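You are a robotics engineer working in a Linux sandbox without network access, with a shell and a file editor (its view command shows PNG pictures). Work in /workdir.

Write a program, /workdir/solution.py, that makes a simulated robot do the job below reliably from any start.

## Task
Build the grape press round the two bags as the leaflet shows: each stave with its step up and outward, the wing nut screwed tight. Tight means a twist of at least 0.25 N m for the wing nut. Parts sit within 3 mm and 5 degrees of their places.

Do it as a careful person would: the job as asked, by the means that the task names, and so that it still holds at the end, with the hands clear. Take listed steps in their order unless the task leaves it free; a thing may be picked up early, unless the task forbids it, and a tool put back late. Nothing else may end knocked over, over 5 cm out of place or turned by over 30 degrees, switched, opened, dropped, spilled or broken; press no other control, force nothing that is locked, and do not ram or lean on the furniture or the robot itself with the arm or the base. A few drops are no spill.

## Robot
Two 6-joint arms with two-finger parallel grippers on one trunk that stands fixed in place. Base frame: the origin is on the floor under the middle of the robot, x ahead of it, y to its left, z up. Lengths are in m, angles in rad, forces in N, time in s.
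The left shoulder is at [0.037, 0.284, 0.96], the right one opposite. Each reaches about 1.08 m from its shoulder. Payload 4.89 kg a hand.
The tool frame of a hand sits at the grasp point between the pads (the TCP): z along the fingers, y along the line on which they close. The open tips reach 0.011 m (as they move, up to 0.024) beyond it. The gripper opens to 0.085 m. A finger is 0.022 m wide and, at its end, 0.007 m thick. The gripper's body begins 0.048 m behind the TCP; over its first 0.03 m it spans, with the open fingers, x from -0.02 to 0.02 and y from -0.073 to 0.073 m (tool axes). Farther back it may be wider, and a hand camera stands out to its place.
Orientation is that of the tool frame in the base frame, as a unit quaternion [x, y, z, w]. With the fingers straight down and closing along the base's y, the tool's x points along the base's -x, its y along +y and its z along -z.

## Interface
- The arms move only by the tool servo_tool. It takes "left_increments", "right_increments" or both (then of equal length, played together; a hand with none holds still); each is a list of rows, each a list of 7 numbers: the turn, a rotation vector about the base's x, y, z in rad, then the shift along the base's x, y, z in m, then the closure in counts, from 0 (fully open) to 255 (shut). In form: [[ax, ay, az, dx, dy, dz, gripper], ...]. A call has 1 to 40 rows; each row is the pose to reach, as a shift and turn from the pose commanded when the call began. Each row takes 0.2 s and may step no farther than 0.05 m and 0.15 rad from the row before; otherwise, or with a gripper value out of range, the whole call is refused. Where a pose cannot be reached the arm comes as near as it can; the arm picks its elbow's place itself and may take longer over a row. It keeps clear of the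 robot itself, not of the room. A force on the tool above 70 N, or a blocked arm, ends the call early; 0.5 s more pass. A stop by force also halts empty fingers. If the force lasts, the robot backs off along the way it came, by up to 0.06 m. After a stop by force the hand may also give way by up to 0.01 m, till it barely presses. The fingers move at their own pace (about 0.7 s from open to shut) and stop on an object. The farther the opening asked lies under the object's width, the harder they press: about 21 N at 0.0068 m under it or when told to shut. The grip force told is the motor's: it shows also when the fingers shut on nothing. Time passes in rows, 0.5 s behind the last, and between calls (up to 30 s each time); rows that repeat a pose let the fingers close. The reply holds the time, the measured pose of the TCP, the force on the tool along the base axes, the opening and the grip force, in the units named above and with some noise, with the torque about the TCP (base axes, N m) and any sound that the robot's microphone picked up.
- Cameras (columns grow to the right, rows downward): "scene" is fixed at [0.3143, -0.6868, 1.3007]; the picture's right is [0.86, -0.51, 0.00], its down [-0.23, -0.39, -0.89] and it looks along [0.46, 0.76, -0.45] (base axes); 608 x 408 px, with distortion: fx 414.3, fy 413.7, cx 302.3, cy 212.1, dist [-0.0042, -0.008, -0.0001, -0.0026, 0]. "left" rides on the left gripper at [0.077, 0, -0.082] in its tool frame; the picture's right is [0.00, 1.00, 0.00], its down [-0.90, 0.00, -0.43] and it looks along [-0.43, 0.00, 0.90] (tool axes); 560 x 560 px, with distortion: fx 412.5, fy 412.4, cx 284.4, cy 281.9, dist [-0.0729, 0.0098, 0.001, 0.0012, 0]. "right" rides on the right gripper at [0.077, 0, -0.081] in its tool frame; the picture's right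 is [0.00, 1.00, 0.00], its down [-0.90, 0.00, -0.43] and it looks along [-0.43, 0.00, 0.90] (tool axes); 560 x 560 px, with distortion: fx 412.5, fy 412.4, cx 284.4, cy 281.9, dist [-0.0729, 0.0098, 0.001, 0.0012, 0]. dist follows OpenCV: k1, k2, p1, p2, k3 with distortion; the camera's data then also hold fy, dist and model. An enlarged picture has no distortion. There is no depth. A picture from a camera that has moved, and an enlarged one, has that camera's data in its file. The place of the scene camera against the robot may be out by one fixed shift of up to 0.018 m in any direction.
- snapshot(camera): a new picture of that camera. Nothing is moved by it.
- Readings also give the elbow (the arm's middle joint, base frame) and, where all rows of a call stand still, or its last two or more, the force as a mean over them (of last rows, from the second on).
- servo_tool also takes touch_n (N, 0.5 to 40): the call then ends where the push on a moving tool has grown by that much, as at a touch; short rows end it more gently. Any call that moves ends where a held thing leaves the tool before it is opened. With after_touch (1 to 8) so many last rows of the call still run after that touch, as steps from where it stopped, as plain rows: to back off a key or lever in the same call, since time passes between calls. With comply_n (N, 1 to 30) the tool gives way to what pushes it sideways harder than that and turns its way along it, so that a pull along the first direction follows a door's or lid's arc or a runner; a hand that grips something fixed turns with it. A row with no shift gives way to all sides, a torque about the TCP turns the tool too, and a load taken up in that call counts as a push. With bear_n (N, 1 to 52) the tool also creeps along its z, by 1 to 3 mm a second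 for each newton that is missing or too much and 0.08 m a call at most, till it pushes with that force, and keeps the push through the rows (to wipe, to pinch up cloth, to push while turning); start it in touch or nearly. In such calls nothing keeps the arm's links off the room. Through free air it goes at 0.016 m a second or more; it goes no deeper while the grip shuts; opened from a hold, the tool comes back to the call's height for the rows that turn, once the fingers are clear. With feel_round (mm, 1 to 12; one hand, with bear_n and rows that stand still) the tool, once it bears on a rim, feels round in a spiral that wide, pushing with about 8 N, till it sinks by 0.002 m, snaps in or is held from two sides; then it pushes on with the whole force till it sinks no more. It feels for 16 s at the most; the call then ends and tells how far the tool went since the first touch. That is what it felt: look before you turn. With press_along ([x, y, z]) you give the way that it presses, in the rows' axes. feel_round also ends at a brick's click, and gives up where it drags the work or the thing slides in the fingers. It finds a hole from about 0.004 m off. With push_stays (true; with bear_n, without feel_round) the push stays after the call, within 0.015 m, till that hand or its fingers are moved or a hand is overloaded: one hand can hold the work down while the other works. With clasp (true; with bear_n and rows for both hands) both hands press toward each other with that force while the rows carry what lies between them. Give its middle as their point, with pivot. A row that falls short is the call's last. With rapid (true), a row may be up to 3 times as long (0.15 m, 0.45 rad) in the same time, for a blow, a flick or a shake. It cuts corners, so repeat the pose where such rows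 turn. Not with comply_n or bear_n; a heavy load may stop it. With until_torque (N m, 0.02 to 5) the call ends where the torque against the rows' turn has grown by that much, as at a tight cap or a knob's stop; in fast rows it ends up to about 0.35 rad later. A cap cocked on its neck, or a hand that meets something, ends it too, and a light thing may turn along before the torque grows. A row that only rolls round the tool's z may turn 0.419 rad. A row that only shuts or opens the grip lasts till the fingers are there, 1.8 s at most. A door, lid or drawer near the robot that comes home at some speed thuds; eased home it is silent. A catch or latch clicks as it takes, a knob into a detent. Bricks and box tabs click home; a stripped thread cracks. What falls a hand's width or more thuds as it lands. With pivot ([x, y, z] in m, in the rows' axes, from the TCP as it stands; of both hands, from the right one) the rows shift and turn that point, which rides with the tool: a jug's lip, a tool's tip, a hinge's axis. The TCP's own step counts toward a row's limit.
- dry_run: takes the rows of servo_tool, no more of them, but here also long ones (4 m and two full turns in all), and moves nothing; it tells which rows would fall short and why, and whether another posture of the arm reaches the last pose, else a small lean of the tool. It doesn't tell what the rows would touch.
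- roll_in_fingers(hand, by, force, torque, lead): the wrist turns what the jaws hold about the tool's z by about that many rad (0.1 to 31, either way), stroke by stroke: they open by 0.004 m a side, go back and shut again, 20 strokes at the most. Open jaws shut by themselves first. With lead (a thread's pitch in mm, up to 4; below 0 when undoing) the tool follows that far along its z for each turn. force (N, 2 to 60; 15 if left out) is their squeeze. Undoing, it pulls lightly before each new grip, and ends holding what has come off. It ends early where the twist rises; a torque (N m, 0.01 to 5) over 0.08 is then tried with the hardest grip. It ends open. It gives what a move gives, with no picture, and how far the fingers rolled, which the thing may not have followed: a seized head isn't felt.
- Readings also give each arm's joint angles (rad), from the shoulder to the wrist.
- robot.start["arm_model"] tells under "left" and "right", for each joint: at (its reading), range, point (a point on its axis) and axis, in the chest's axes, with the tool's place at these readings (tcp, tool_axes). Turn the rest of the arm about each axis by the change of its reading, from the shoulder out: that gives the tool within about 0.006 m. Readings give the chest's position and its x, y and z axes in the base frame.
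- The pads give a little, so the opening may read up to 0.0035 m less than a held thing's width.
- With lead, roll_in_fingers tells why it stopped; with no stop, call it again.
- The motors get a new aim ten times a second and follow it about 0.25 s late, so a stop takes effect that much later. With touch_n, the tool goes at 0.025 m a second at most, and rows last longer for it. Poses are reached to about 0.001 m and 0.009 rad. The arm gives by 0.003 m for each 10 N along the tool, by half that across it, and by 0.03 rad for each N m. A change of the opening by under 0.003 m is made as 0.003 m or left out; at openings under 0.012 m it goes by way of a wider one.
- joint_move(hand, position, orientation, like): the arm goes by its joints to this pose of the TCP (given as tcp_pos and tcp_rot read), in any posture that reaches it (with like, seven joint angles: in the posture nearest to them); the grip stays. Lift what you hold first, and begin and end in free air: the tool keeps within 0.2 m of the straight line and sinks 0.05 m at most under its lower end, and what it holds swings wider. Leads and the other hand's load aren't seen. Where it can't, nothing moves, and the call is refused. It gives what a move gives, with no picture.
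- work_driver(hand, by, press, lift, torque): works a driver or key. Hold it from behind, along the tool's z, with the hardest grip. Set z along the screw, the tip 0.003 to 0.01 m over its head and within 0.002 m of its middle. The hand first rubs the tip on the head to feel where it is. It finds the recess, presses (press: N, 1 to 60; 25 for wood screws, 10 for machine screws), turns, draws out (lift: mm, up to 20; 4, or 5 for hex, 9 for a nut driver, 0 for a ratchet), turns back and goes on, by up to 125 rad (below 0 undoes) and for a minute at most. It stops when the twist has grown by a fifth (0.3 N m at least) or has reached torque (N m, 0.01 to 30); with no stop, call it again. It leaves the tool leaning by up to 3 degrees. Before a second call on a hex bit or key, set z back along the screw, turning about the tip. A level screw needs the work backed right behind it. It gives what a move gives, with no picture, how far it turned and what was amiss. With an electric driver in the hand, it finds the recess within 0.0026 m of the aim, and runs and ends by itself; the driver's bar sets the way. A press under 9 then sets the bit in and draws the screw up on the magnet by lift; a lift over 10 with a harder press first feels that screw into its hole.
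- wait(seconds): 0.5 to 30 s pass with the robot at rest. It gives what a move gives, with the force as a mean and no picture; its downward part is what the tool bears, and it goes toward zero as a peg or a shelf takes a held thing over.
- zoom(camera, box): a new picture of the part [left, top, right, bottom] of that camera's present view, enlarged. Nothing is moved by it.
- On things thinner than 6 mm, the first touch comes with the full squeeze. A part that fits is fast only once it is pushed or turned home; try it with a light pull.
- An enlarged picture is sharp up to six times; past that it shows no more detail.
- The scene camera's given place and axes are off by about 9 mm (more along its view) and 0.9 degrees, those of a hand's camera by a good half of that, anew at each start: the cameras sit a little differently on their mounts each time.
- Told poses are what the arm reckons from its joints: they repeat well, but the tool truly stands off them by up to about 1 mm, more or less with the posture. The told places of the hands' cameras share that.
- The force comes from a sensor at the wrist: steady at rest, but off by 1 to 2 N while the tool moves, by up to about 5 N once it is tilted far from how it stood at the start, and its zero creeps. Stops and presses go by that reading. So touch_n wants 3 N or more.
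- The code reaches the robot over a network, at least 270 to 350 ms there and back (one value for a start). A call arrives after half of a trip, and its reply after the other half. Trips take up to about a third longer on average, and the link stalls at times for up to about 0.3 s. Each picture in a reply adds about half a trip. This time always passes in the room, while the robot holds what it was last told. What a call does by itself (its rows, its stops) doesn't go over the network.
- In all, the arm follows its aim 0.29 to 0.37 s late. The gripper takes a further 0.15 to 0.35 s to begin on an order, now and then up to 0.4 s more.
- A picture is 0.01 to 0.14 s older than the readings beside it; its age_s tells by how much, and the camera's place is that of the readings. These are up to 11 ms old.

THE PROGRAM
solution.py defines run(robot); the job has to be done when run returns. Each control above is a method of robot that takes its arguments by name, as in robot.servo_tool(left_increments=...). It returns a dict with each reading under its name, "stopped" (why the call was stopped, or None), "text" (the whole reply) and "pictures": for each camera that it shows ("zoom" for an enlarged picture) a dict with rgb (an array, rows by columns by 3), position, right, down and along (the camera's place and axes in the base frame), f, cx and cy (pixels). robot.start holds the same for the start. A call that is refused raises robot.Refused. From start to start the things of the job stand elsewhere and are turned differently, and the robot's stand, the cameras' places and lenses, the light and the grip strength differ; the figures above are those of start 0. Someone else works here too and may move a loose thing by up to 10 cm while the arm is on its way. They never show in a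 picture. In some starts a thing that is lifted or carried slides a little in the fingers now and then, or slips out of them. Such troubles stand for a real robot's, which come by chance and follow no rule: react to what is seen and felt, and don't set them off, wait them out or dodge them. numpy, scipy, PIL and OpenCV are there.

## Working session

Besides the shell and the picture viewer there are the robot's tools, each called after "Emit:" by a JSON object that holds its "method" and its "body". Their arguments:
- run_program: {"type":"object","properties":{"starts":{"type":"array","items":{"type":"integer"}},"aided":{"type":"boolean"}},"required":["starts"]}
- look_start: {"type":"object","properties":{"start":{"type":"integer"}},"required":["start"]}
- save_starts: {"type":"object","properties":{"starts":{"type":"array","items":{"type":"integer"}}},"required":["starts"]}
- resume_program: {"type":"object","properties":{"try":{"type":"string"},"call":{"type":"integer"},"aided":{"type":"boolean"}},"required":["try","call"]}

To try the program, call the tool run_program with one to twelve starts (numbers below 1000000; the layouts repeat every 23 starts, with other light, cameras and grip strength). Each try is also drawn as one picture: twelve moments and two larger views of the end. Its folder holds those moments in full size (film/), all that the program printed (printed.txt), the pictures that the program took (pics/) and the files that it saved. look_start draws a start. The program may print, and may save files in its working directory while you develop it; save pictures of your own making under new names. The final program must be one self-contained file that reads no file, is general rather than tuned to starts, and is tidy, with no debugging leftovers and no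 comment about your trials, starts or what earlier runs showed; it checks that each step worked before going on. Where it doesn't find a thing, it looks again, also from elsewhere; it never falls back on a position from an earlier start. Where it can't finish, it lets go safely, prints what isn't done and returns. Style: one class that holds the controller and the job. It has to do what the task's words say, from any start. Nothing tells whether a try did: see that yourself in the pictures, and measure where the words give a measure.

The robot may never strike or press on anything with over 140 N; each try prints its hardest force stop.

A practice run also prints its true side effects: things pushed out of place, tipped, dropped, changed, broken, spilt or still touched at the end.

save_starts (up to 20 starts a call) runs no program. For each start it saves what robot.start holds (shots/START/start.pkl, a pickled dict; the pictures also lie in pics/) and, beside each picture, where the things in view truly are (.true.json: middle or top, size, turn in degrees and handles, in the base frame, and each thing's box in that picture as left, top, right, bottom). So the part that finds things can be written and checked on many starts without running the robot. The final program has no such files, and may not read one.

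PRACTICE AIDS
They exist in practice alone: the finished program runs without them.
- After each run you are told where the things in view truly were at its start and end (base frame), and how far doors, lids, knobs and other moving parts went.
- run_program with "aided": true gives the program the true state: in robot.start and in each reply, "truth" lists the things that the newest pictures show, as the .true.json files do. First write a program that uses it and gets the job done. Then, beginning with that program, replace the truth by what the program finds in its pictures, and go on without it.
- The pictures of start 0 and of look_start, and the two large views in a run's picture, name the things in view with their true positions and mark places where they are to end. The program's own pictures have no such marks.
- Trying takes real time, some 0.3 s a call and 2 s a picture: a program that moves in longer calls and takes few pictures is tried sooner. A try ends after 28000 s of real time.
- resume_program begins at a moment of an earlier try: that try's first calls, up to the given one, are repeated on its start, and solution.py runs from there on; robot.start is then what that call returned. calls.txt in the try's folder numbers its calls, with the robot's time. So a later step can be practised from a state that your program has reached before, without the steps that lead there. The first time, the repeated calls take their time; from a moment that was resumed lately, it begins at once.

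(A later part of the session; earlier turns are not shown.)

View /workdir/dev/sheet_scene.png

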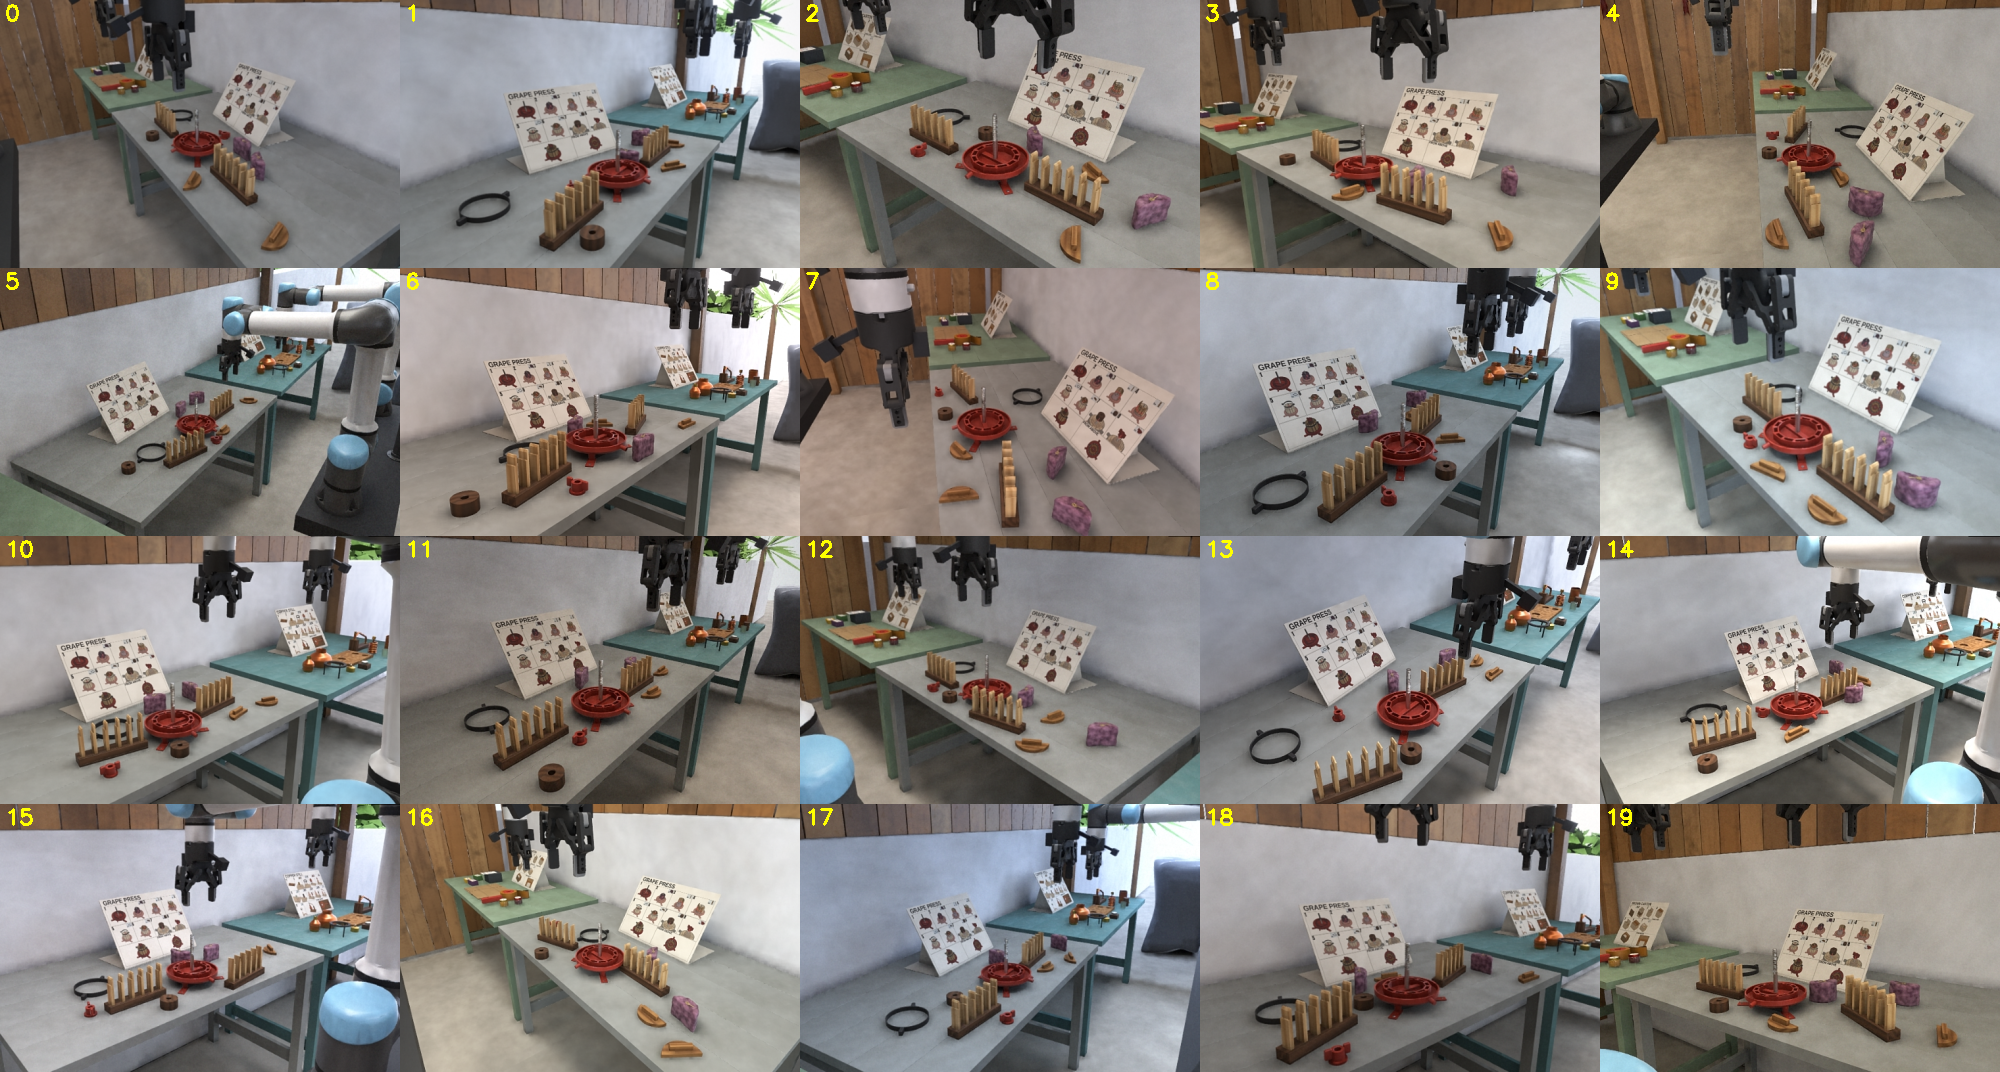

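View /workdir/dev/sheet_left.png

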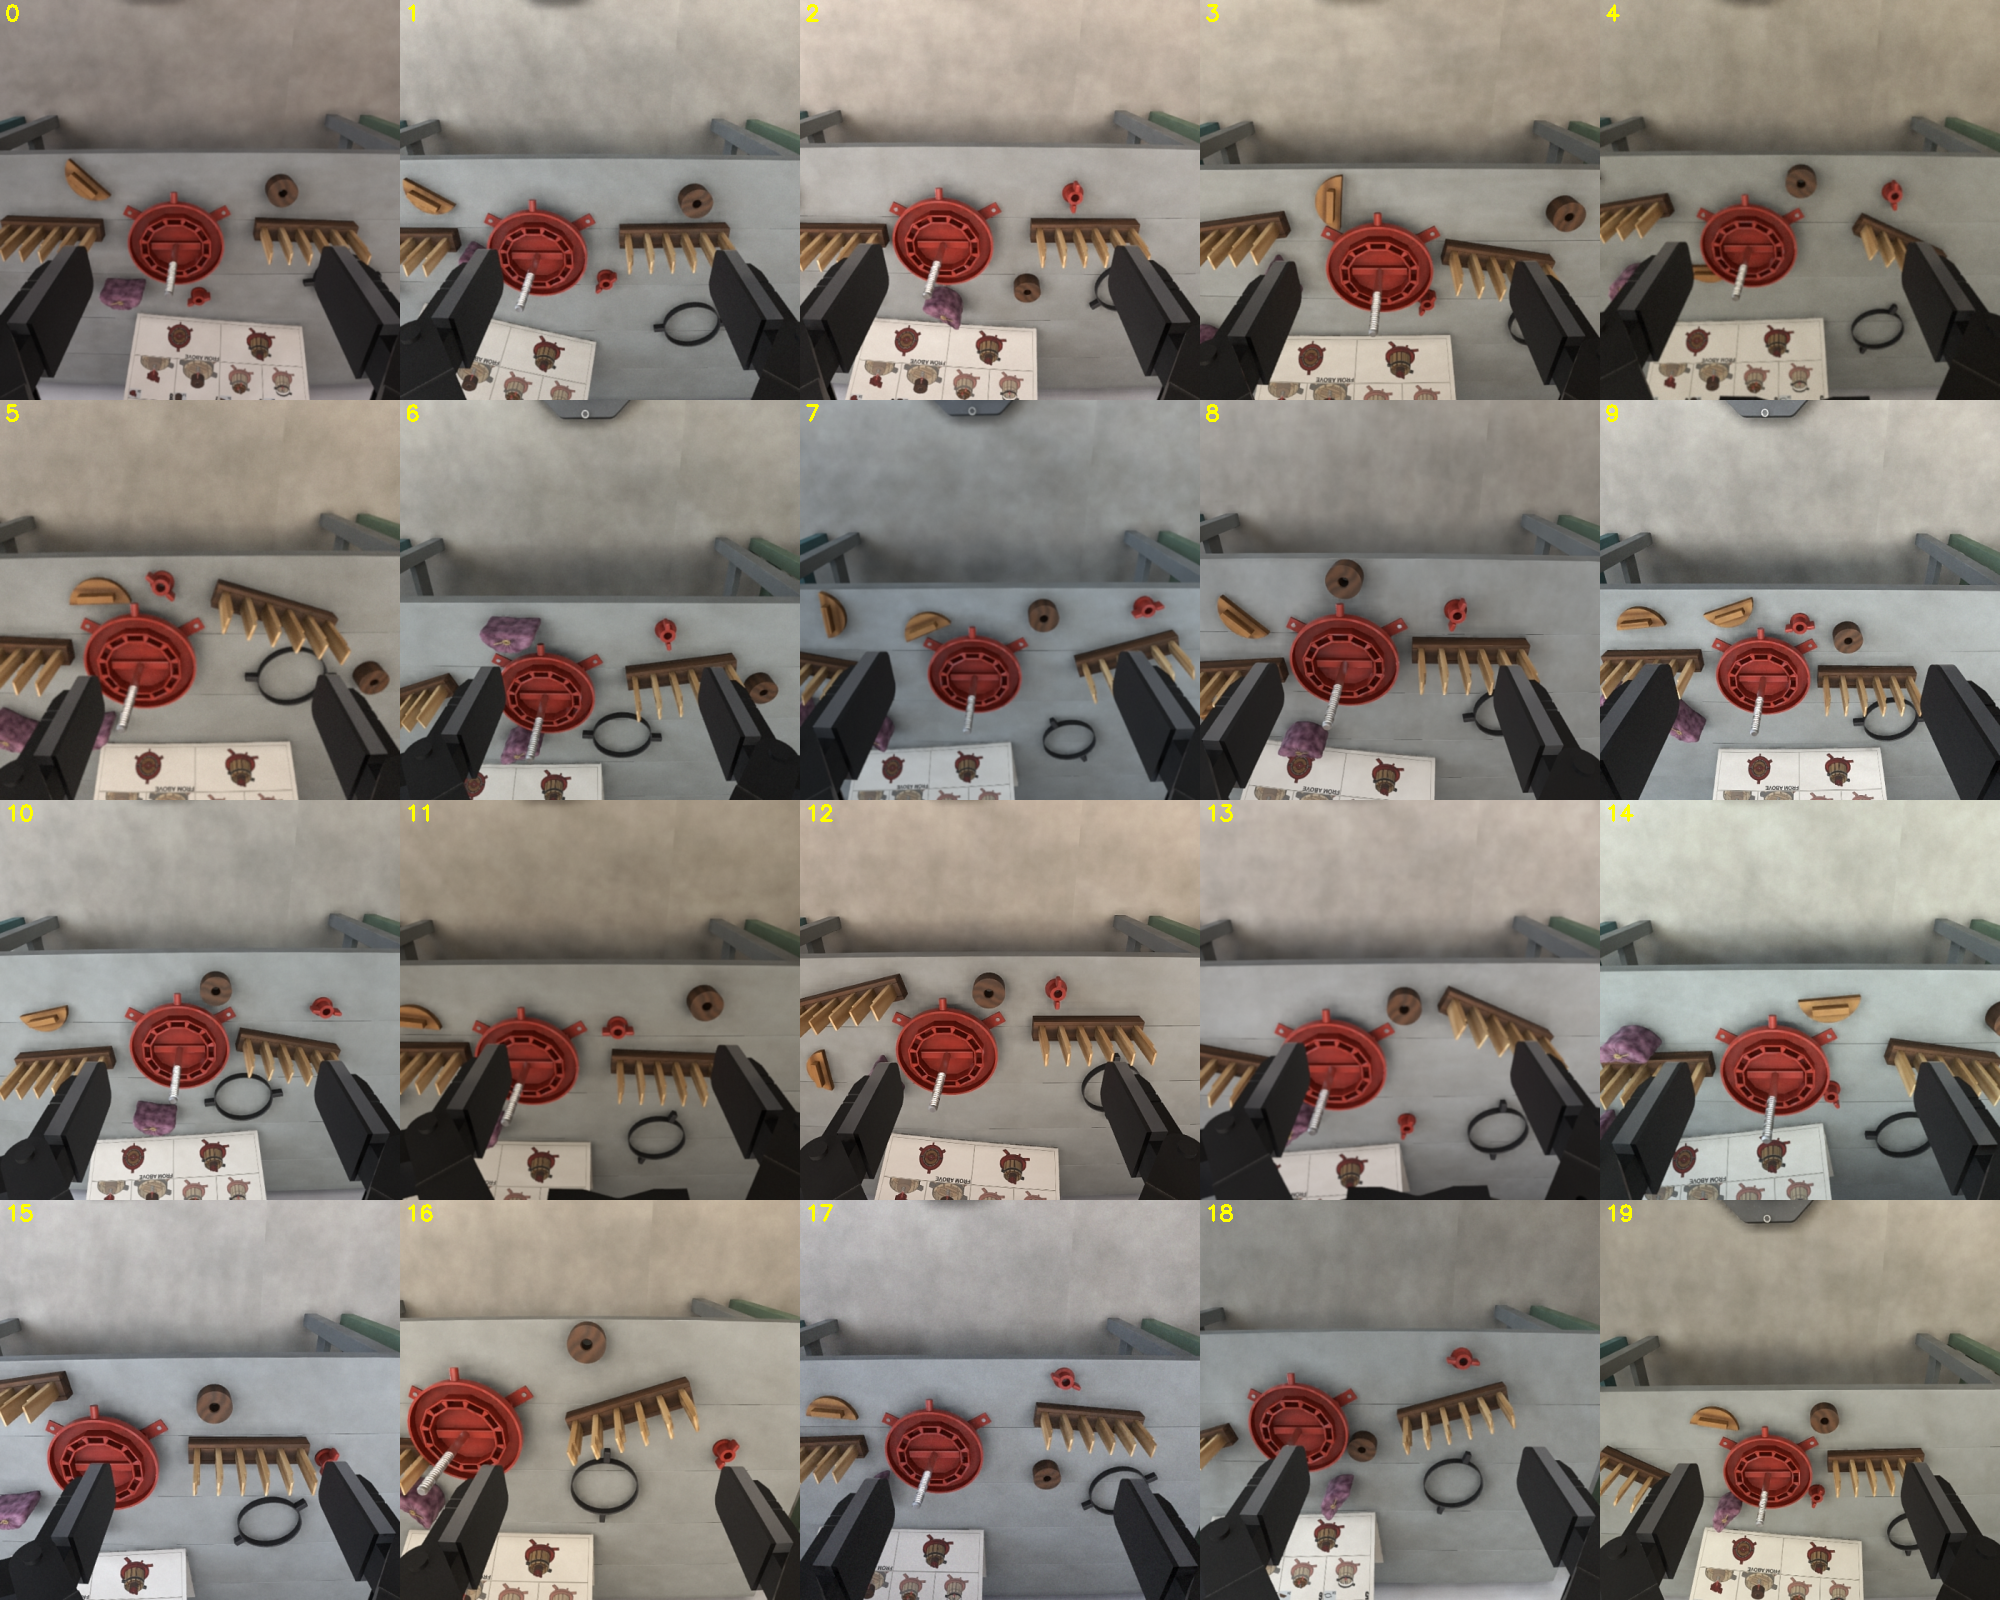

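```bash
cd /workdir; cat > dev/base.py <<'E'
import numpy as np, cv2, pickle
from scipy.spatial.transform import Rotation as Rot
def down(yaw=0.0, tilt=0.0):
    return Rot.from_euler('z',yaw)*Rot.from_euler('y',tilt)*Rot.from_quat([0,1,0,0])
class Dev:
    def __init__(s, robot):
        s.r=robot; s.last=robot.start; s.n=0
        s.p={h:np.array(robot.start[h+'_tcp_pos']) for h in('left','right')}
        s.R={h:Rot.from_quat(robot.start[h+'_tcp_rot']) for h in('left','right')}
        s.g={'left':0,'right':0}
    def move(s,h,p=None,R=None,g=None,step=0.04,hold=0,**kw):
        p=s.p[h] if p is None else np.array(p,float); R=s.R[h] if R is None else R; g=s.g[h] if g is None else g
        rv=(R*s.R[h].inv()).as_rotvec(); d=p-s.p[h]
        n=max(1,int(np.ceil(max(np.linalg.norm(d)/step,np.linalg.norm(rv)/0.14))))
        rows=[list(rv*(i+1)/n)+list(d*(i+1)/n)+[g] for i in range(n)]
        rows+= [rows[-1]]*hold
        o=s.r.servo_tool(**{h+'_increments':[[float(x) for x in r] for r in rows]},**kw)
        s.last=o; s.p[h]=p; s.R[h]=R; s.g[h]=g
        if o['stopped']:
            s.p[h]=np.array(o[h+'_tcp_pos']); s.R[h]=Rot.from_quat(o[h+'_tcp_rot']); print('STOP',o['stopped'])
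        return o
    def save(s,name,pic):
        pickle.dump(pic,open(name+'.pkl','wb')); cv2.imwrite(name+'.png',pic['rgb'][...,::-1])
    def snap(s,cam,name):
        o=s.r.snapshot(camera=cam); pic=o['pictures'][cam]; pic['truth']=o.get('truth'); s.save(name,pic); return pic
    def zoom(s,cam,box,name):
        o=s.r.zoom(camera=cam,box=[int(b) for b in box]); pic=o['pictures']['zoom']; s.save(name,pic); return pic
E
cat dev/base.py > solution.py; cat >> solution.py <<'E'
def run(robot):
    d=Dev(robot)
    print(robot.start.get('truth'))
    z=d.zoom('scene',[310,60,530,250],'leaf')
    print({k:v for k,v in z.items() if k!='rgb'}, z['rgb'].shape)
    o=d.move('left',[0.74,0.07,1.05],down(0))
    print(o['text']); print(o.keys(), o['pictures'].keys())
    d.snap('left','top')
    o=d.move('left',[0.90,0.07,1.05],down(0,-0.45))
    print(o['text'])
    d.snap('left','leaf2')
    d.zoom('left',[100,100,460,460],'leaf3')
E
```

```text
(no output)
```

Emit:
{"method": "run_program", "body": {"starts": [2], "aided": true}}

```text
start 2: the program ran to its end; ended at 6 s after 6 calls; force stops 0; side effects: none; picture: runs/003_start2/film.png
truly, at the start (base frame, m): grape bag middle [0.957, 0.042, 0.774], turned 51.0 degrees; grape bag middle [0.868, -0.363, 0.774], turned -26.0 degrees; basket stave middle [0.775, 0.415, 0.8], turned 180.0 degrees; basket stave middle [0.775, 0.379, 0.8], turned 180.0 degrees; basket stave middle [0.775, 0.343, 0.8], turned 180.0 degrees; basket stave middle [0.775, 0.307, 0.8], turned 180.0 degrees; basket stave middle [0.775, 0.271, 0.8], turned 180.0 degrees; basket stave middle [0.775, 0.235, 0.8], turned 180.0 degrees; basket stave middle [0.791, -0.089, 0.8], turned 0.0 degrees; basket stave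 middle [0.791, -0.125, 0.8], turned 0.0 degrees; basket stave middle [0.791, -0.161, 0.8], turned 0.0 degrees; basket stave middle [0.79, -0.197, 0.8], turned 0.0 degrees; basket stave middle [0.79, -0.233, 0.8], turned 0.0 degrees; basket stave middle [0.79, -0.269, 0.8], turned 0.0 degrees; iron hoop middle [0.93, 0.44, 0.748], turned -51.0 degrees; half round board middle [0.954, -0.172, 0.754], turned 63.0 degrees
truly, at the end (base frame, m): grape bag middle [0.957, 0.042, 0.774], turned 51.0 degrees; grape bag middle [0.868, -0.363, 0.774], turned -26.0 degrees; basket stave middle [0.775, 0.415, 0.8], turned 180.0 degrees; basket stave middle [0.775, 0.379, 0.8], turned 180.0 degrees; basket stave middle [0.775, 0.343, 0.8], turned 180.0 degrees; basket stave middle [0.775, 0.307, 0.8], turned 180.0 degrees; basket stave middle [0.775, 0.271, 0.8], turned 180.0 degrees; basket stave middle [0.775, 0.235, 0.8], turned 180.0 degrees; basket stave middle [0.791, -0.089, 0.8], turned 0.0 degrees; basket stave middle [0.791, -0.125, 0.8], turned 0.0 degrees; basket stave middle [0.791, -0.161, 0.8], turned 0.0 degrees; basket stave middle [0.79, -0.197, 0.8], turned 0.0 degrees; basket stave middle [0.79, -0.233, 0.8], turned 0.0 degrees; basket stave middle [0.79, -0.269, 0.8], turned 0.0 degrees; iron hoop middle [0.93, 0.44, 0.748], turned -51.0 degrees; half round board middle [0.954, -0.172, 0.754], turned 63.0 degrees
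 0.134, 0.016], 'yaw': -51.0, 'tilt': 0, 'foot_top_z': [0.74, 0.756]}, {'name': 'half round board', 'centre': [0.954, -0.172, 0.754], 'size': [0.106, 0.045, 0.028], 'yaw': 63.0, 'tilt': 0, 'foot_top_z': [0.74, 0.768]}]
{'position': array([ 0.1518, -0.5618,  1.3229]), 'right': array([ 0.6673, -0.7448,  0.    ]), 'down': array([-0.357 , -0.3199, -0.8776]), 'along': array([ 0.6536,  0.5857, -0.4793]), 'f': 1145.0, 'cx': 50.1, 'cy': 327.9, 'age_s': 0.113} (410, 608, 3)
time_s: 2.7
left_tcp_pos: [0.7397, 0.0699, 1.0498]
left_tcp_rot: [0.0, 1.0, 0.001, -0.002]
left_wrist_force: [-0.2, 0.4, 0.4]
left_wrist_torque: [-0.05, -0.02, -0.01]
left_width: 0.0851
left_grip_force: 0.2
left_joint angles: [0.3, 0.663, 0.0, 0.915, 1.574, 1.571, 0.298]
left_elbow: [0.3081, 0.3358, 1.2949]
right_tcp_pos: [0.4894, -0.2724, 1.1958]
right_tcp_rot: [0.0, 1.0, 0.0, 0.0]
right_wrist_force: [0.3, 0.6, 0.1]
right_wrist_torque: [-0.09, 0.06, -0.01]
right_width: 0.0851
right_grip_force: 0.0
right_joint angles: [0.031, -0.127, 0.0, 1.555, 1.428, 1.571, 0.031]
right_elbow: [0.006, -0.415, 1.3822]
left joints allow a turn about the tool's z of: [3.316, -2.618]
chest position: [-0.0003, -0.0001, 0.9599]
chest axes: [[1.0, -0.0001, 0.0002], [0.0001, 1.0, 0.0], [-0.0002, 0.0, 1.0]]
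dict_keys(['stopped', 'text', 'time_s', 'left_tcp_pos', 'left_tcp_rot', 'left_wrist_force', 'left_wrist_torque', 'left_width', 'left_grip_force', 'left_joint angles', 'left_elbow', 'right_tcp_pos', 'right_tcp_rot', 'right_wrist_force', 'right_wrist_torque', 'right_width', 'right_grip_force', 'right_joint angles', 'right_elbow', "left joints allow a turn about the tool's z of", 'chest position', 'chest axes', 'truth', 'pictures']) dict_keys([])
time_s: 5.2
left_tcp_pos: [0.8997, 0.0698, 1.0505]
left_tcp_rot: [0.0, 0.975, 0.0, 0.221]
left_wrist_force: [0.0, 0.6, 0.0]
left_wrist_torque: [-0.08, 0.04, -0.04]
left_width: 0.0851
left_grip_force: 0.0
left_joint angles: [0.279, 0.855, 0.0, 0.745, 2.03, 1.689, 0.251]
left_elbow: [0.3669, 0.3249, 1.2387]
right_tcp_pos: [0.4896, -0.2724, 1.1957]
right_tcp_rot: [0.0, 1.0, 0.0, 0.0]
right_wrist_force: [-0.6, 0.0, -0.5]
right_wrist_torque: [0.0, -0.08, -0.01]
right_width: 0.0851
right_grip_force: 0.1
right_joint angles: [0.031, -0.127, 0.0, 1.555, 1.428, 1.571, 0.031]
right_elbow: [0.006, -0.415, 1.3822]
left joints allow a turn about the tool's z of: [3.316, -2.793]
chest position: [-0.0002, -0.0001, 0.9599]
chest axes: [[1.0, 0.0, 0.0001], [0.0, 1.0, 0.0], [-0.0001, 0.0, 1.0]]
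```

```bash
cd /workdir; ls -R runs/003_start2 | head -50; cat runs/003_start2/calls.txt | cut -c1-200; python3 -c "
import cv2,numpy as np
a=cv2.imread('runs/003_start2/leaf2.png')[::-1,::-1]; b=cv2.imread('runs/003_start2/leaf3.png')[::-1,::-1];c=cv2.imread('runs/003_start2/top.png')
cv2.imwrite('dev/v.png',np.hstack([a,b,c]))"
```

```text
runs/003_start2:
calls.txt
film
film.png
leaf.pkl
leaf.png
leaf2.pkl
leaf2.png
leaf3.pkl
leaf3.png
pics
printed.txt
solution.py
top.pkl
top.png

runs/003_start2/film:
00_0s.png
01_0s.png
02_0s.png
03_5s.png
04_5s.png
05_5s.png
06_5s.png
07_5s.png
08_5s.png
09_6s.png
10_6s.png
11_6s.png

runs/003_start2/pics:
000_left.json
000_left.png
000_right.json
000_right.png
000_scene.json
000_scene.png
001_zoom.json
001_zoom.png
003_left.json
003_left.png
006_left.json
006_left.png
007_zoom.json
007_zoom.png
1 0.2 s zoom
2 2.7 s servo_tool
3 3.1 s snapshot
4 5.2 s servo_tool
5 5.5 s snapshot
6 6.0 s zoom
```

View /workdir/dev/v.png

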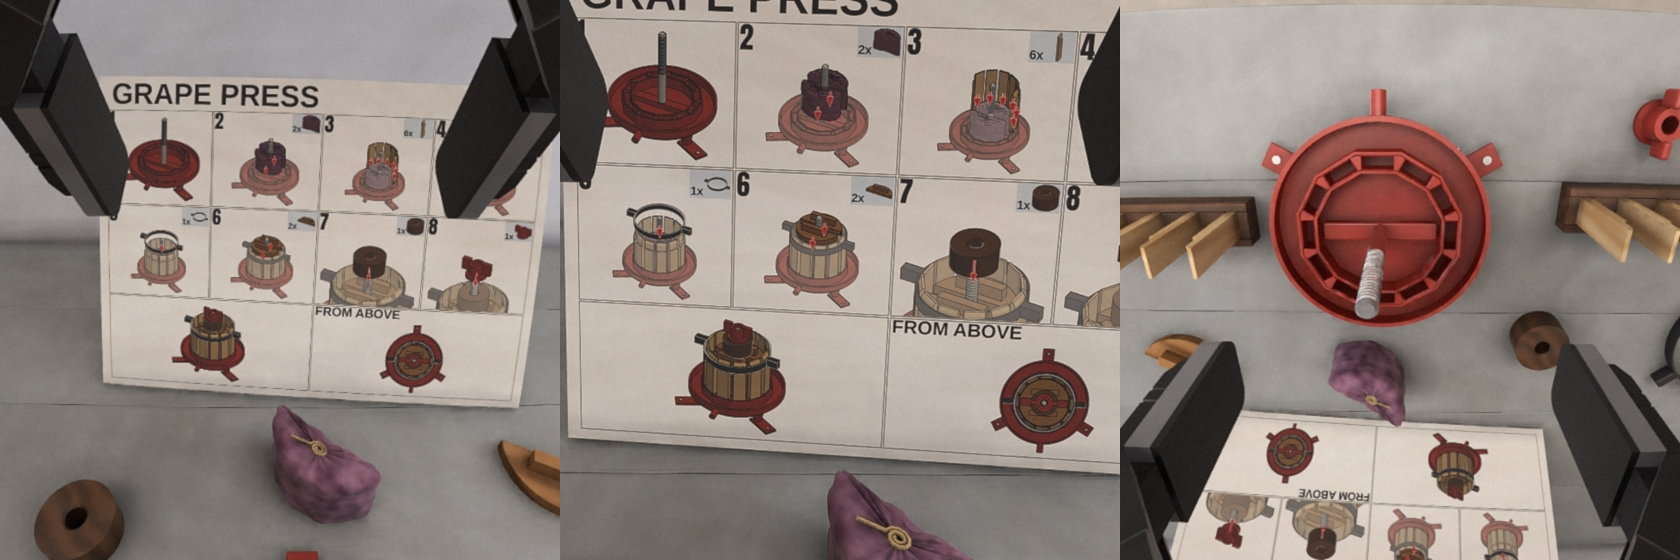

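```bash
cd /workdir; cat dev/base.py > solution.py; cat >> solution.py <<'E'
def proj(pic,P):
    v=np.array(P)-pic['position']; z=v@pic['along']
    return np.array([pic['cx']+pic['f']*(v@pic['right'])/z, pic['cy']+pic['f']*(v@pic['down'])/z])
def run(robot):
    d=Dev(robot)
    o=d.move('left',[0.88,0.07,1.08],down(0,-0.45))
    pic=d.snap('left','leaf2')
    o=d.move('left',[0.90,0.07,1.05],down(0,-0.45))
    i=0
    for (x,y) in [(165,160),(268,165),(380,168),(490,172),(160,255),(262,258),(370,262),(475,266),(212,342),(415,357)]:
        if i==3:
            continue_=True
        u,v=560-x,560-y
        if i in (3,): 
            d.move('left',[0.90,-0.03,1.05]); d.zoom('left',[150,320,290,460],'p3'); d.move('left',[0.90,0.07,1.05])
        else:
            d.zoom('left',[u-55,v-55,u+55,v+55],'p%d'%i)
        i+=1
E
```

```text
(no output)
```

Emit:
{"method": "run_program", "body": {"starts": [2]}}

```text
start 2: the program ran to its end; ended at 13 s after 15 calls; force stops 0; side effects: none; picture: runs/004_start2/film.png
truly, at the start (base frame, m): grape bag middle [0.957, 0.042, 0.774], turned 51.0 degrees; grape bag middle [0.868, -0.363, 0.774], turned -26.0 degrees; basket stave middle [0.775, 0.415, 0.8], turned 180.0 degrees; basket stave middle [0.775, 0.379, 0.8], turned 180.0 degrees; basket stave middle [0.775, 0.343, 0.8], turned 180.0 degrees; basket stave middle [0.775, 0.307, 0.8], turned 180.0 degrees; basket stave middle [0.775, 0.271, 0.8], turned 180.0 degrees; basket stave middle [0.775, 0.235, 0.8], turned 180.0 degrees; basket stave middle [0.791, -0.089, 0.8], turned 0.0 degrees; basket stave middle [0.791, -0.125, 0.8], turned 0.0 degrees; basket stave middle [0.791, -0.161, 0.8], turned 0.0 degrees; basket stave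 middle [0.79, -0.197, 0.8], turned 0.0 degrees; basket stave middle [0.79, -0.233, 0.8], turned 0.0 degrees; basket stave middle [0.79, -0.269, 0.8], turned 0.0 degrees; iron hoop middle [0.93, 0.44, 0.748], turned -51.0 degrees; half round board middle [0.954, -0.172, 0.754], turned 63.0 degrees
truly, at the end (base frame, m): grape bag middle [0.957, 0.042, 0.774], turned 51.0 degrees; grape bag middle [0.868, -0.363, 0.774], turned -26.0 degrees; basket stave middle [0.775, 0.415, 0.8], turned 180.0 degrees; basket stave middle [0.775, 0.379, 0.8], turned 180.0 degrees; basket stave middle [0.775, 0.343, 0.8], turned 180.0 degrees; basket stave middle [0.775, 0.307, 0.8], turned 180.0 degrees; basket stave middle [0.775, 0.271, 0.8], turned 180.0 degrees; basket stave middle [0.775, 0.235, 0.8], turned 180.0 degrees; basket stave middle [0.791, -0.089, 0.8], turned 0.0 degrees; basket stave middle [0.791, -0.125, 0.8], turned 0.0 degrees; basket stave middle [0.791, -0.161, 0.8], turned 0.0 degrees; basket stave middle [0.79, -0.197, 0.8], turned 0.0 degrees; basket stave middle [0.79, -0.233, 0.8], turned 0.0 degrees; basket stave middle [0.79, -0.269, 0.8], turned 0.0 degrees; iron hoop middle [0.93, 0.44, 0.748], turned -51.0 degrees; half round board middle [0.954, -0.172, 0.754], turned 63.0 degrees
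```

```bash
cd /workdir; python3 -c "
import cv2,numpy as np
ims=[cv2.resize(cv2.imread('runs/004_start2/p%d.png'%i)[::-1,::-1],(480,480)) for i in range(1,10)]
cv2.imwrite('dev/v.png',np.vstack([np.hstack(ims[i*3:i*3+3]) for i in range(3)]))"
```

```text
(no output)
```

View /workdir/dev/v.png

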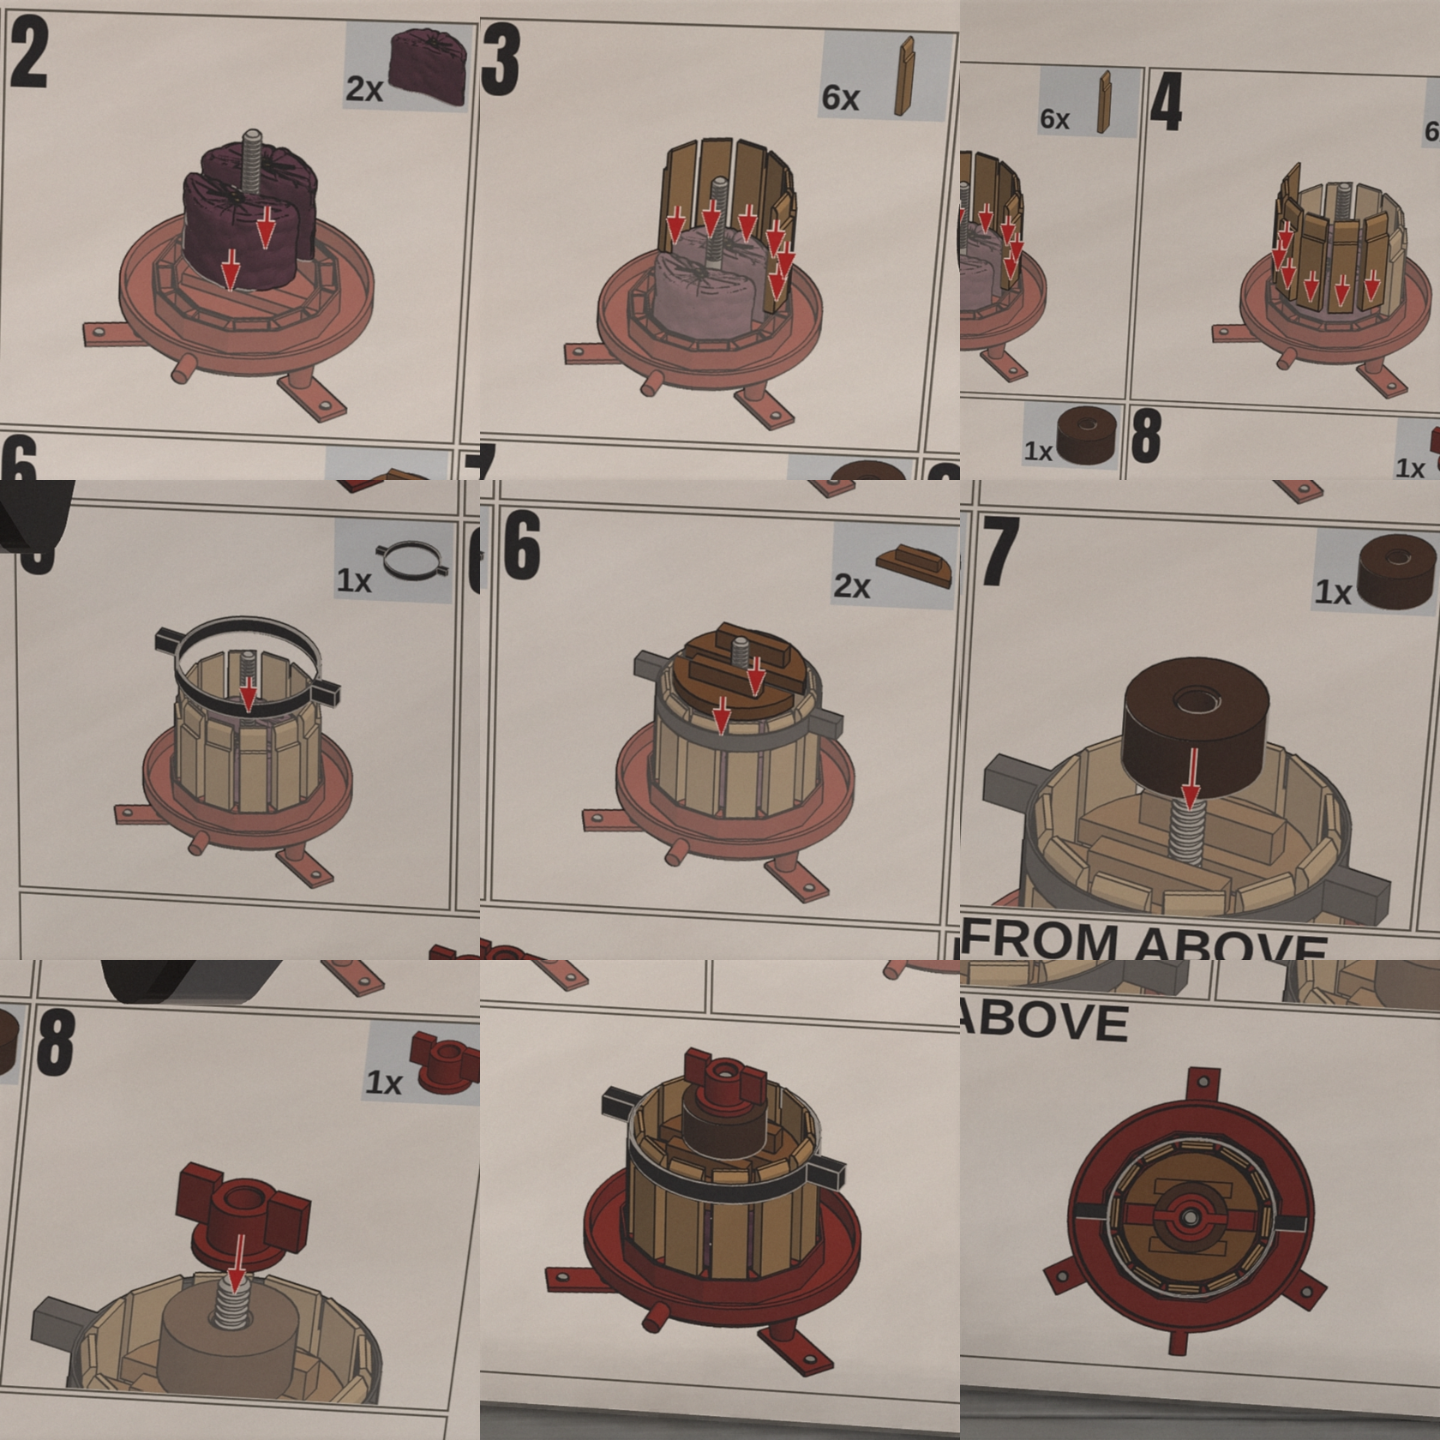

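```bash
cd /workdir; cat >> dev/base.py <<'E'
def proj(pic,P):
    v=np.array(P)-pic['position']; z=v@pic['along']
    return np.array([pic['cx']+pic['f']*(v@pic['right'])/z, pic['cy']+pic['f']*(v@pic['down'])/z])
CAM=np.array([0.077,0,-0.082]); ALONG=np.array([-0.43,0,0.903])
def look(d,h,target,dist,yaw,tilt,name,half=None,full=True):
    R=down(yaw,tilt); p=np.array(target)-R.apply(ALONG)*dist-R.apply(CAM)
    o=d.move(h,p,R,hold=2)
    print(name,np.round(p,3),o[h+'_tcp_pos'],o[h+'_joint angles'])
    if full:
        o=d.r.snapshot(camera=h); pic=o['pictures'][h]; pic['tcp']=o.get(h+'_tcp_pos',d.last[h+'_tcp_pos']); pic['rot']=o.get(h+'_tcp_rot',d.last[h+'_tcp_rot']); pic['truth']=o.get('truth'); pic['keys']=list(o.keys()); d.save(name,pic)
    if half:
        w=412*half/dist
        o=d.r.zoom(camera=h,box=[int(282-w),int(282-w),int(282+w),int(282+w)]); pic=o['pictures']['zoom']; pic['tcp']=d.last[h+'_tcp_pos']; pic['rot']=d.last[h+'_tcp_rot']; d.save(name+'z',pic)
E
python3 - <<'E'
import pickle,numpy as np,cv2
p=pickle.load(open('/workdir/runs/003_start2/top.pkl','rb'))
print([t['name'] for t in p['truth']])
def ray(p,u,v):
    K=np.array([[p['f'],0,p['cx']],[0,p.get('fy',p['f']),p['cy']],[0,0,1]])
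    x,y=cv2.undistortPoints(np.array([[[u,v]]],float),K,np.array(p.get('dist',[0]*5),float))[0,0]
    return x*p['right']+y*p['down']+p['along']
def hit(p,u,v,z):
    r=ray(p,u,v); return p['position']+r*(z-p['position'][2])/r[2]
print(hit(p,259,222,0.78),hit(p,418,345,0.768),hit(p,545,125,0.76))
p=pickle.load(open('/workdir/shots/2/start.pkl','rb'))['pictures']['right']
cv2.imwrite('/workdir/dev/v.png',p['rgb'][...,::-1])
E
cat dev/base.py > solution.py; cat >> solution.py <<'E'
def run(robot):
    d=Dev(robot)
    C=[0.785,0.055,0.78]
    i=0
    for (dist,yaw,tilt) in [(0.30,0,0.44),(0.30,0,0),(0.30,0,-0.4),(0.30,1.2,0),(0.30,1.2,0.44),(0.30,2.4,0.1),(0.30,0.5,-0.2),(0.30,-0.8,-0.3),(0.30,-1.5,0),(0.30,-1.5,0.44),(0.4,0,0.2)]:
        look(d,'left',C,dist,yaw,tilt,'press%02d'%i,half=0.075); i+=1
    look(d,'left',[0.785,0.055,0.82],0.30,0,-0.95,'pressside',half=0.11)
    d.move('left',[0.6,0.3,1.05],down(0,-0.5))
    look(d,'left',[0.775,0.27,0.82],0.22,0,-0.95,'stave0',half=0.05)
    look(d,'left',[0.775,0.27,0.84],0.22,0,0.3,'stave1',half=0.05)
    look(d,'left',[0.775,0.40,0.80],0.25,-0.9,-0.5,'stave2',half=0.07)
    d.move('left',[0.7,0.4,1.05],down(0,0))
    look(d,'left',[0.93,0.44,0.75],0.28,0,0.3,'hoop0',half=0.10)
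    look(d,'left',[0.93,0.44,0.75],0.28,0.68,-0.3,'hoop1',half=0.10)
    look(d,'left',[0.93,0.22,0.755],0.25,0,0.3,'block0',half=0.04)
    look(d,'left',[0.93,0.22,0.755],0.27,0,-0.3,'block1',half=0.04)
    look(d,'left',[0.70,0.30,0.755],0.25,0,0.44,'nut0',half=0.045)
    look(d,'left',[0.70,0.30,0.755],0.25,0,-0.5,'nut1',half=0.045)
    look(d,'left',[0.70,0.30,0.755],0.25,-1.3,-0.5,'nut2',half=0.045)
    d.move('left',[0.55,0.35,1.15],down(0,0))
    look(d,'right',[0.868,-0.363,0.78],0.25,0,0.44,'bag0',half=0.065)
    look(d,'right',[0.868,-0.363,0.78],0.25,-0.45,-0.6,'bag1',half=0.065)
    look(d,'right',[0.868,-0.363,0.78],0.25,1.12,-0.7,'bag2',half=0.065)
    d.move('right',[0.8,-0.3,1.05],down(0,0))
    look(d,'right',[0.954,-0.172,0.754],0.25,0,0.3,'board0',half=0.065)
    look(d,'right',[0.954,-0.172,0.754],0.27,1.1,-0.3,'board1',half=0.065)
    look(d,'right',[0.954,-0.172,0.754],0.27,-0.47,-0.3,'board2',half=0.065)
E
```

```text
['grape bag', 'grape bag', 'basket stave', 'basket stave', 'basket stave', 'basket stave', 'basket stave', 'basket stave', 'basket stave', 'basket stave', 'basket stave', 'basket stave', 'basket stave', 'basket stave', 'iron hoop', 'half round board']
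[0.77144435 0.04753251 0.78      ] [0.90974309 0.21161431 0.768     ] [0.68774231 0.29704949 0.76      ]
```

Emit:
{"method": "run_program", "body": {"starts": [2], "aided": true}}

```text
start 2: the program ran to its end; ended at 122 s after 88 calls; force stops 0; side effects: none; picture: runs/005_start2/film.png
truly, at the start (base frame, m): grape bag middle [0.957, 0.042, 0.774], turned 51.0 degrees; grape bag middle [0.868, -0.363, 0.774], turned -26.0 degrees; basket stave middle [0.775, 0.415, 0.8], turned 180.0 degrees; basket stave middle [0.775, 0.379, 0.8], turned 180.0 degrees; basket stave middle [0.775, 0.343, 0.8], turned 180.0 degrees; basket stave middle [0.775, 0.307, 0.8], turned 180.0 degrees; basket stave middle [0.775, 0.271, 0.8], turned 180.0 degrees; basket stave middle [0.775, 0.235, 0.8], turned 180.0 degrees; basket stave middle [0.791, -0.089, 0.8], turned 0.0 degrees; basket stave middle [0.791, -0.125, 0.8], turned 0.0 degrees; basket stave middle [0.791, -0.161, 0.8], turned 0.0 degrees; basket stave middle [0.79, -0.197, 0.8], turned 0.0 degrees; basket stave middle [0.79, -0.233, 0.8], turned 0.0 degrees; basket stave middle [0.79, -0.269, 0.8], turned 0.0 degrees; iron hoop middle [0.93, 0.44, 0.748], turned -51.0 degrees; half round board middle [0.954, -0.172, 0.754], turned 63.0 degrees
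truly, at the end (base frame, m): grape bag middle [0.957, 0.042, 0.774], turned 51.0 degrees; grape bag middle [0.868, -0.363, 0.774], turned -26.0 degrees; basket stave middle [0.775, 0.415, 0.8], turned 180.0 degrees; basket stave middle [0.775, 0.379, 0.8], turned 180.0 degrees; basket stave middle [0.775, 0.343, 0.8], turned 180.0 degrees; basket stave middle [0.775, 0.307, 0.8], turned 180.0 degrees; basket stave middle [0.775, 0.271, 0.8], turned 180.0 degrees; basket stave middle [0.775, 0.235, 0.8], turned 180.0 degrees; basket stave middle [0.791, -0.089, 0.8], turned 0.0 degrees; basket stave middle [0.791, -0.125, 0.8], turned 0.0 degrees; basket stave middle [0.791, -0.161, 0.8], turned 0.0 degrees; basket stave middle [0.79, -0.197, 0.8], turned 0.0 degrees; basket stave middle [0.79, -0.233, 0.8], turned 0.0 degrees; basket stave middle [0.79, -0.269, 0.8], turned 0.0 degrees; iron hoop middle [0.93, 0.44, 0.748], turned -51.0 degrees; half round board middle [0.954, -0.172, 0.754], turned 63.0 degrees
0.007 0.969] [0.7119, 0.0277, 1.0065] [0.393, 0.667, 0.0, 1.021, 1.689, 1.66, 1.597]
press04 [0.797 0.086 0.973] [0.7428, 0.1069, 1.0103] [0.14, 0.632, 0.0, 1.087, 1.637, 1.229, 1.326]
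press05 [0.809 0.033 0.973] [0.7544, 0.0536, 1.0105] [0.314, 0.716, 0.0, 0.932, 1.665, 1.569, 2.714]
press06 [0.707 0.013 0.955] [0.6531, 0.0334, 0.9921] [0.468, 0.478, 0.0, 1.429, 2.079, 1.805, 0.944]
press07 [0.711 0.131 0.945] [0.6572, 0.1517, 0.9823] [0.126, 0.281, 0.0, 1.805, 2.396, 1.332, -0.639]
press08 [0.781 0.107 0.969] [0.7267, 0.127, 1.0063] [0.201, 0.55, 0.0, 1.218, 1.789, 1.487, -1.302]
press09 [0.787 0.022 0.973] [0.7328, 0.0425, 1.0103] [0.433, 0.85, 0.0, 0.684, 1.36, 1.878, -1.04]
press10 [0.747 0.055 1.073] [0.6934, 0.0755, 1.1099] [0.298, 0.614, 0.0, 0.817, 1.323, 1.532, 0.291]
pressside [0.601 0.055 0.888] [0.547, 0.0757, 0.9249] [0.583, 0.525, 0.0, 2.222, 3.704, 2.063, 0.321]
stave0 [0.67  0.27  0.874] [0.6158, 0.2907, 0.9108] [-0.014, 0.51, 0.0, 2.407, 3.95, 1.56, -0.002]
stave1 [0.793 0.27  0.957] [0.7384, 0.2906, 0.994] [-0.007, 0.611, 0.0, 1.105, 1.499, 1.571, -0.003]
stave2 [0.716 0.475 0.912] [0.6613, 0.4961, 0.9489] [-0.583, 0.265, 0.0, 1.92, 2.246, 0.983, -1.463]
hoop0 [0.939 0.44  0.926] [0.8848, 0.4604, 0.9637] [-0.199, 1.133, 0.0, 0.23, 1.155, 1.613, -0.194]
hoop1 [0.859 0.382 0.9  ] [0.8036, 0.4029, 0.938] [-0.089, 0.56, 0.0, 1.517, 2.403, 1.784, 0.559]
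block0 [0.943 0.22  0.901] [0.8865, 0.2447, 0.9377] [0.047, 1.264, 0.0, 0.035, 1.101, 1.56, 0.061]
block1 [0.845 0.22  0.898] [0.7874, 0.2452, 0.9346] [0.063, 0.538, 0.0, 1.592, 2.532, 1.592, 0.079]
nut0 [0.734 0.3   0.898] [0.6762, 0.3252, 0.9352] [-0.058, 0.552, 0.0, 1.344, 1.564, 1.588, -0.035]
nut1 [0.604 0.3   0.867] [0.5468, 0.325, 0.9035] [-0.113, 0.12, 0.0, 2.478, 3.203, 1.506, -0.079]
nut2 [0.674 0.392 0.867] [0.6166, 0.4166, 0.9035] [-0.497, 0.281, 0.0, 1.984, 2.114, 0.981, -1.826]
bag0 [ 0.902 -0.363  0.923] [0.8452, -0.3506, 0.959] [-0.073, 1.234, 0.0, 0.023, 0.88, 1.6, -0.07]
bag1 [ 0.772 -0.317  0.881] [0.7149, -0.3045, 0.9179] [0.089, 0.456, 0.0, 1.944, 2.99, 1.894, 0.44]
bag2 [ 0.817 -0.467  0.87 ] [0.7611, -0.455, 0.9064] [-0.494, 0.562, 0.0, 1.649, 2.173, 0.806, -1.627]
board0 [ 0.967 -0.172  0.9  ] [0.8711, -0.1902, 0.9706] [0.112, 1.23, 0.0, 0.019, 1.086, 1.552, 0.11]
board1 [ 0.915 -0.248  0.897] [0.8186, -0.2656, 0.9677] [-0.101, 0.595, 0.0, 1.344, 2.105, 1.164, -1.164]
board2 [ 0.878 -0.133  0.897] [0.7815, -0.151, 0.9678] [0.271, 0.593, 0.0, 1.389, 2.316, 1.857, 0.693]
```

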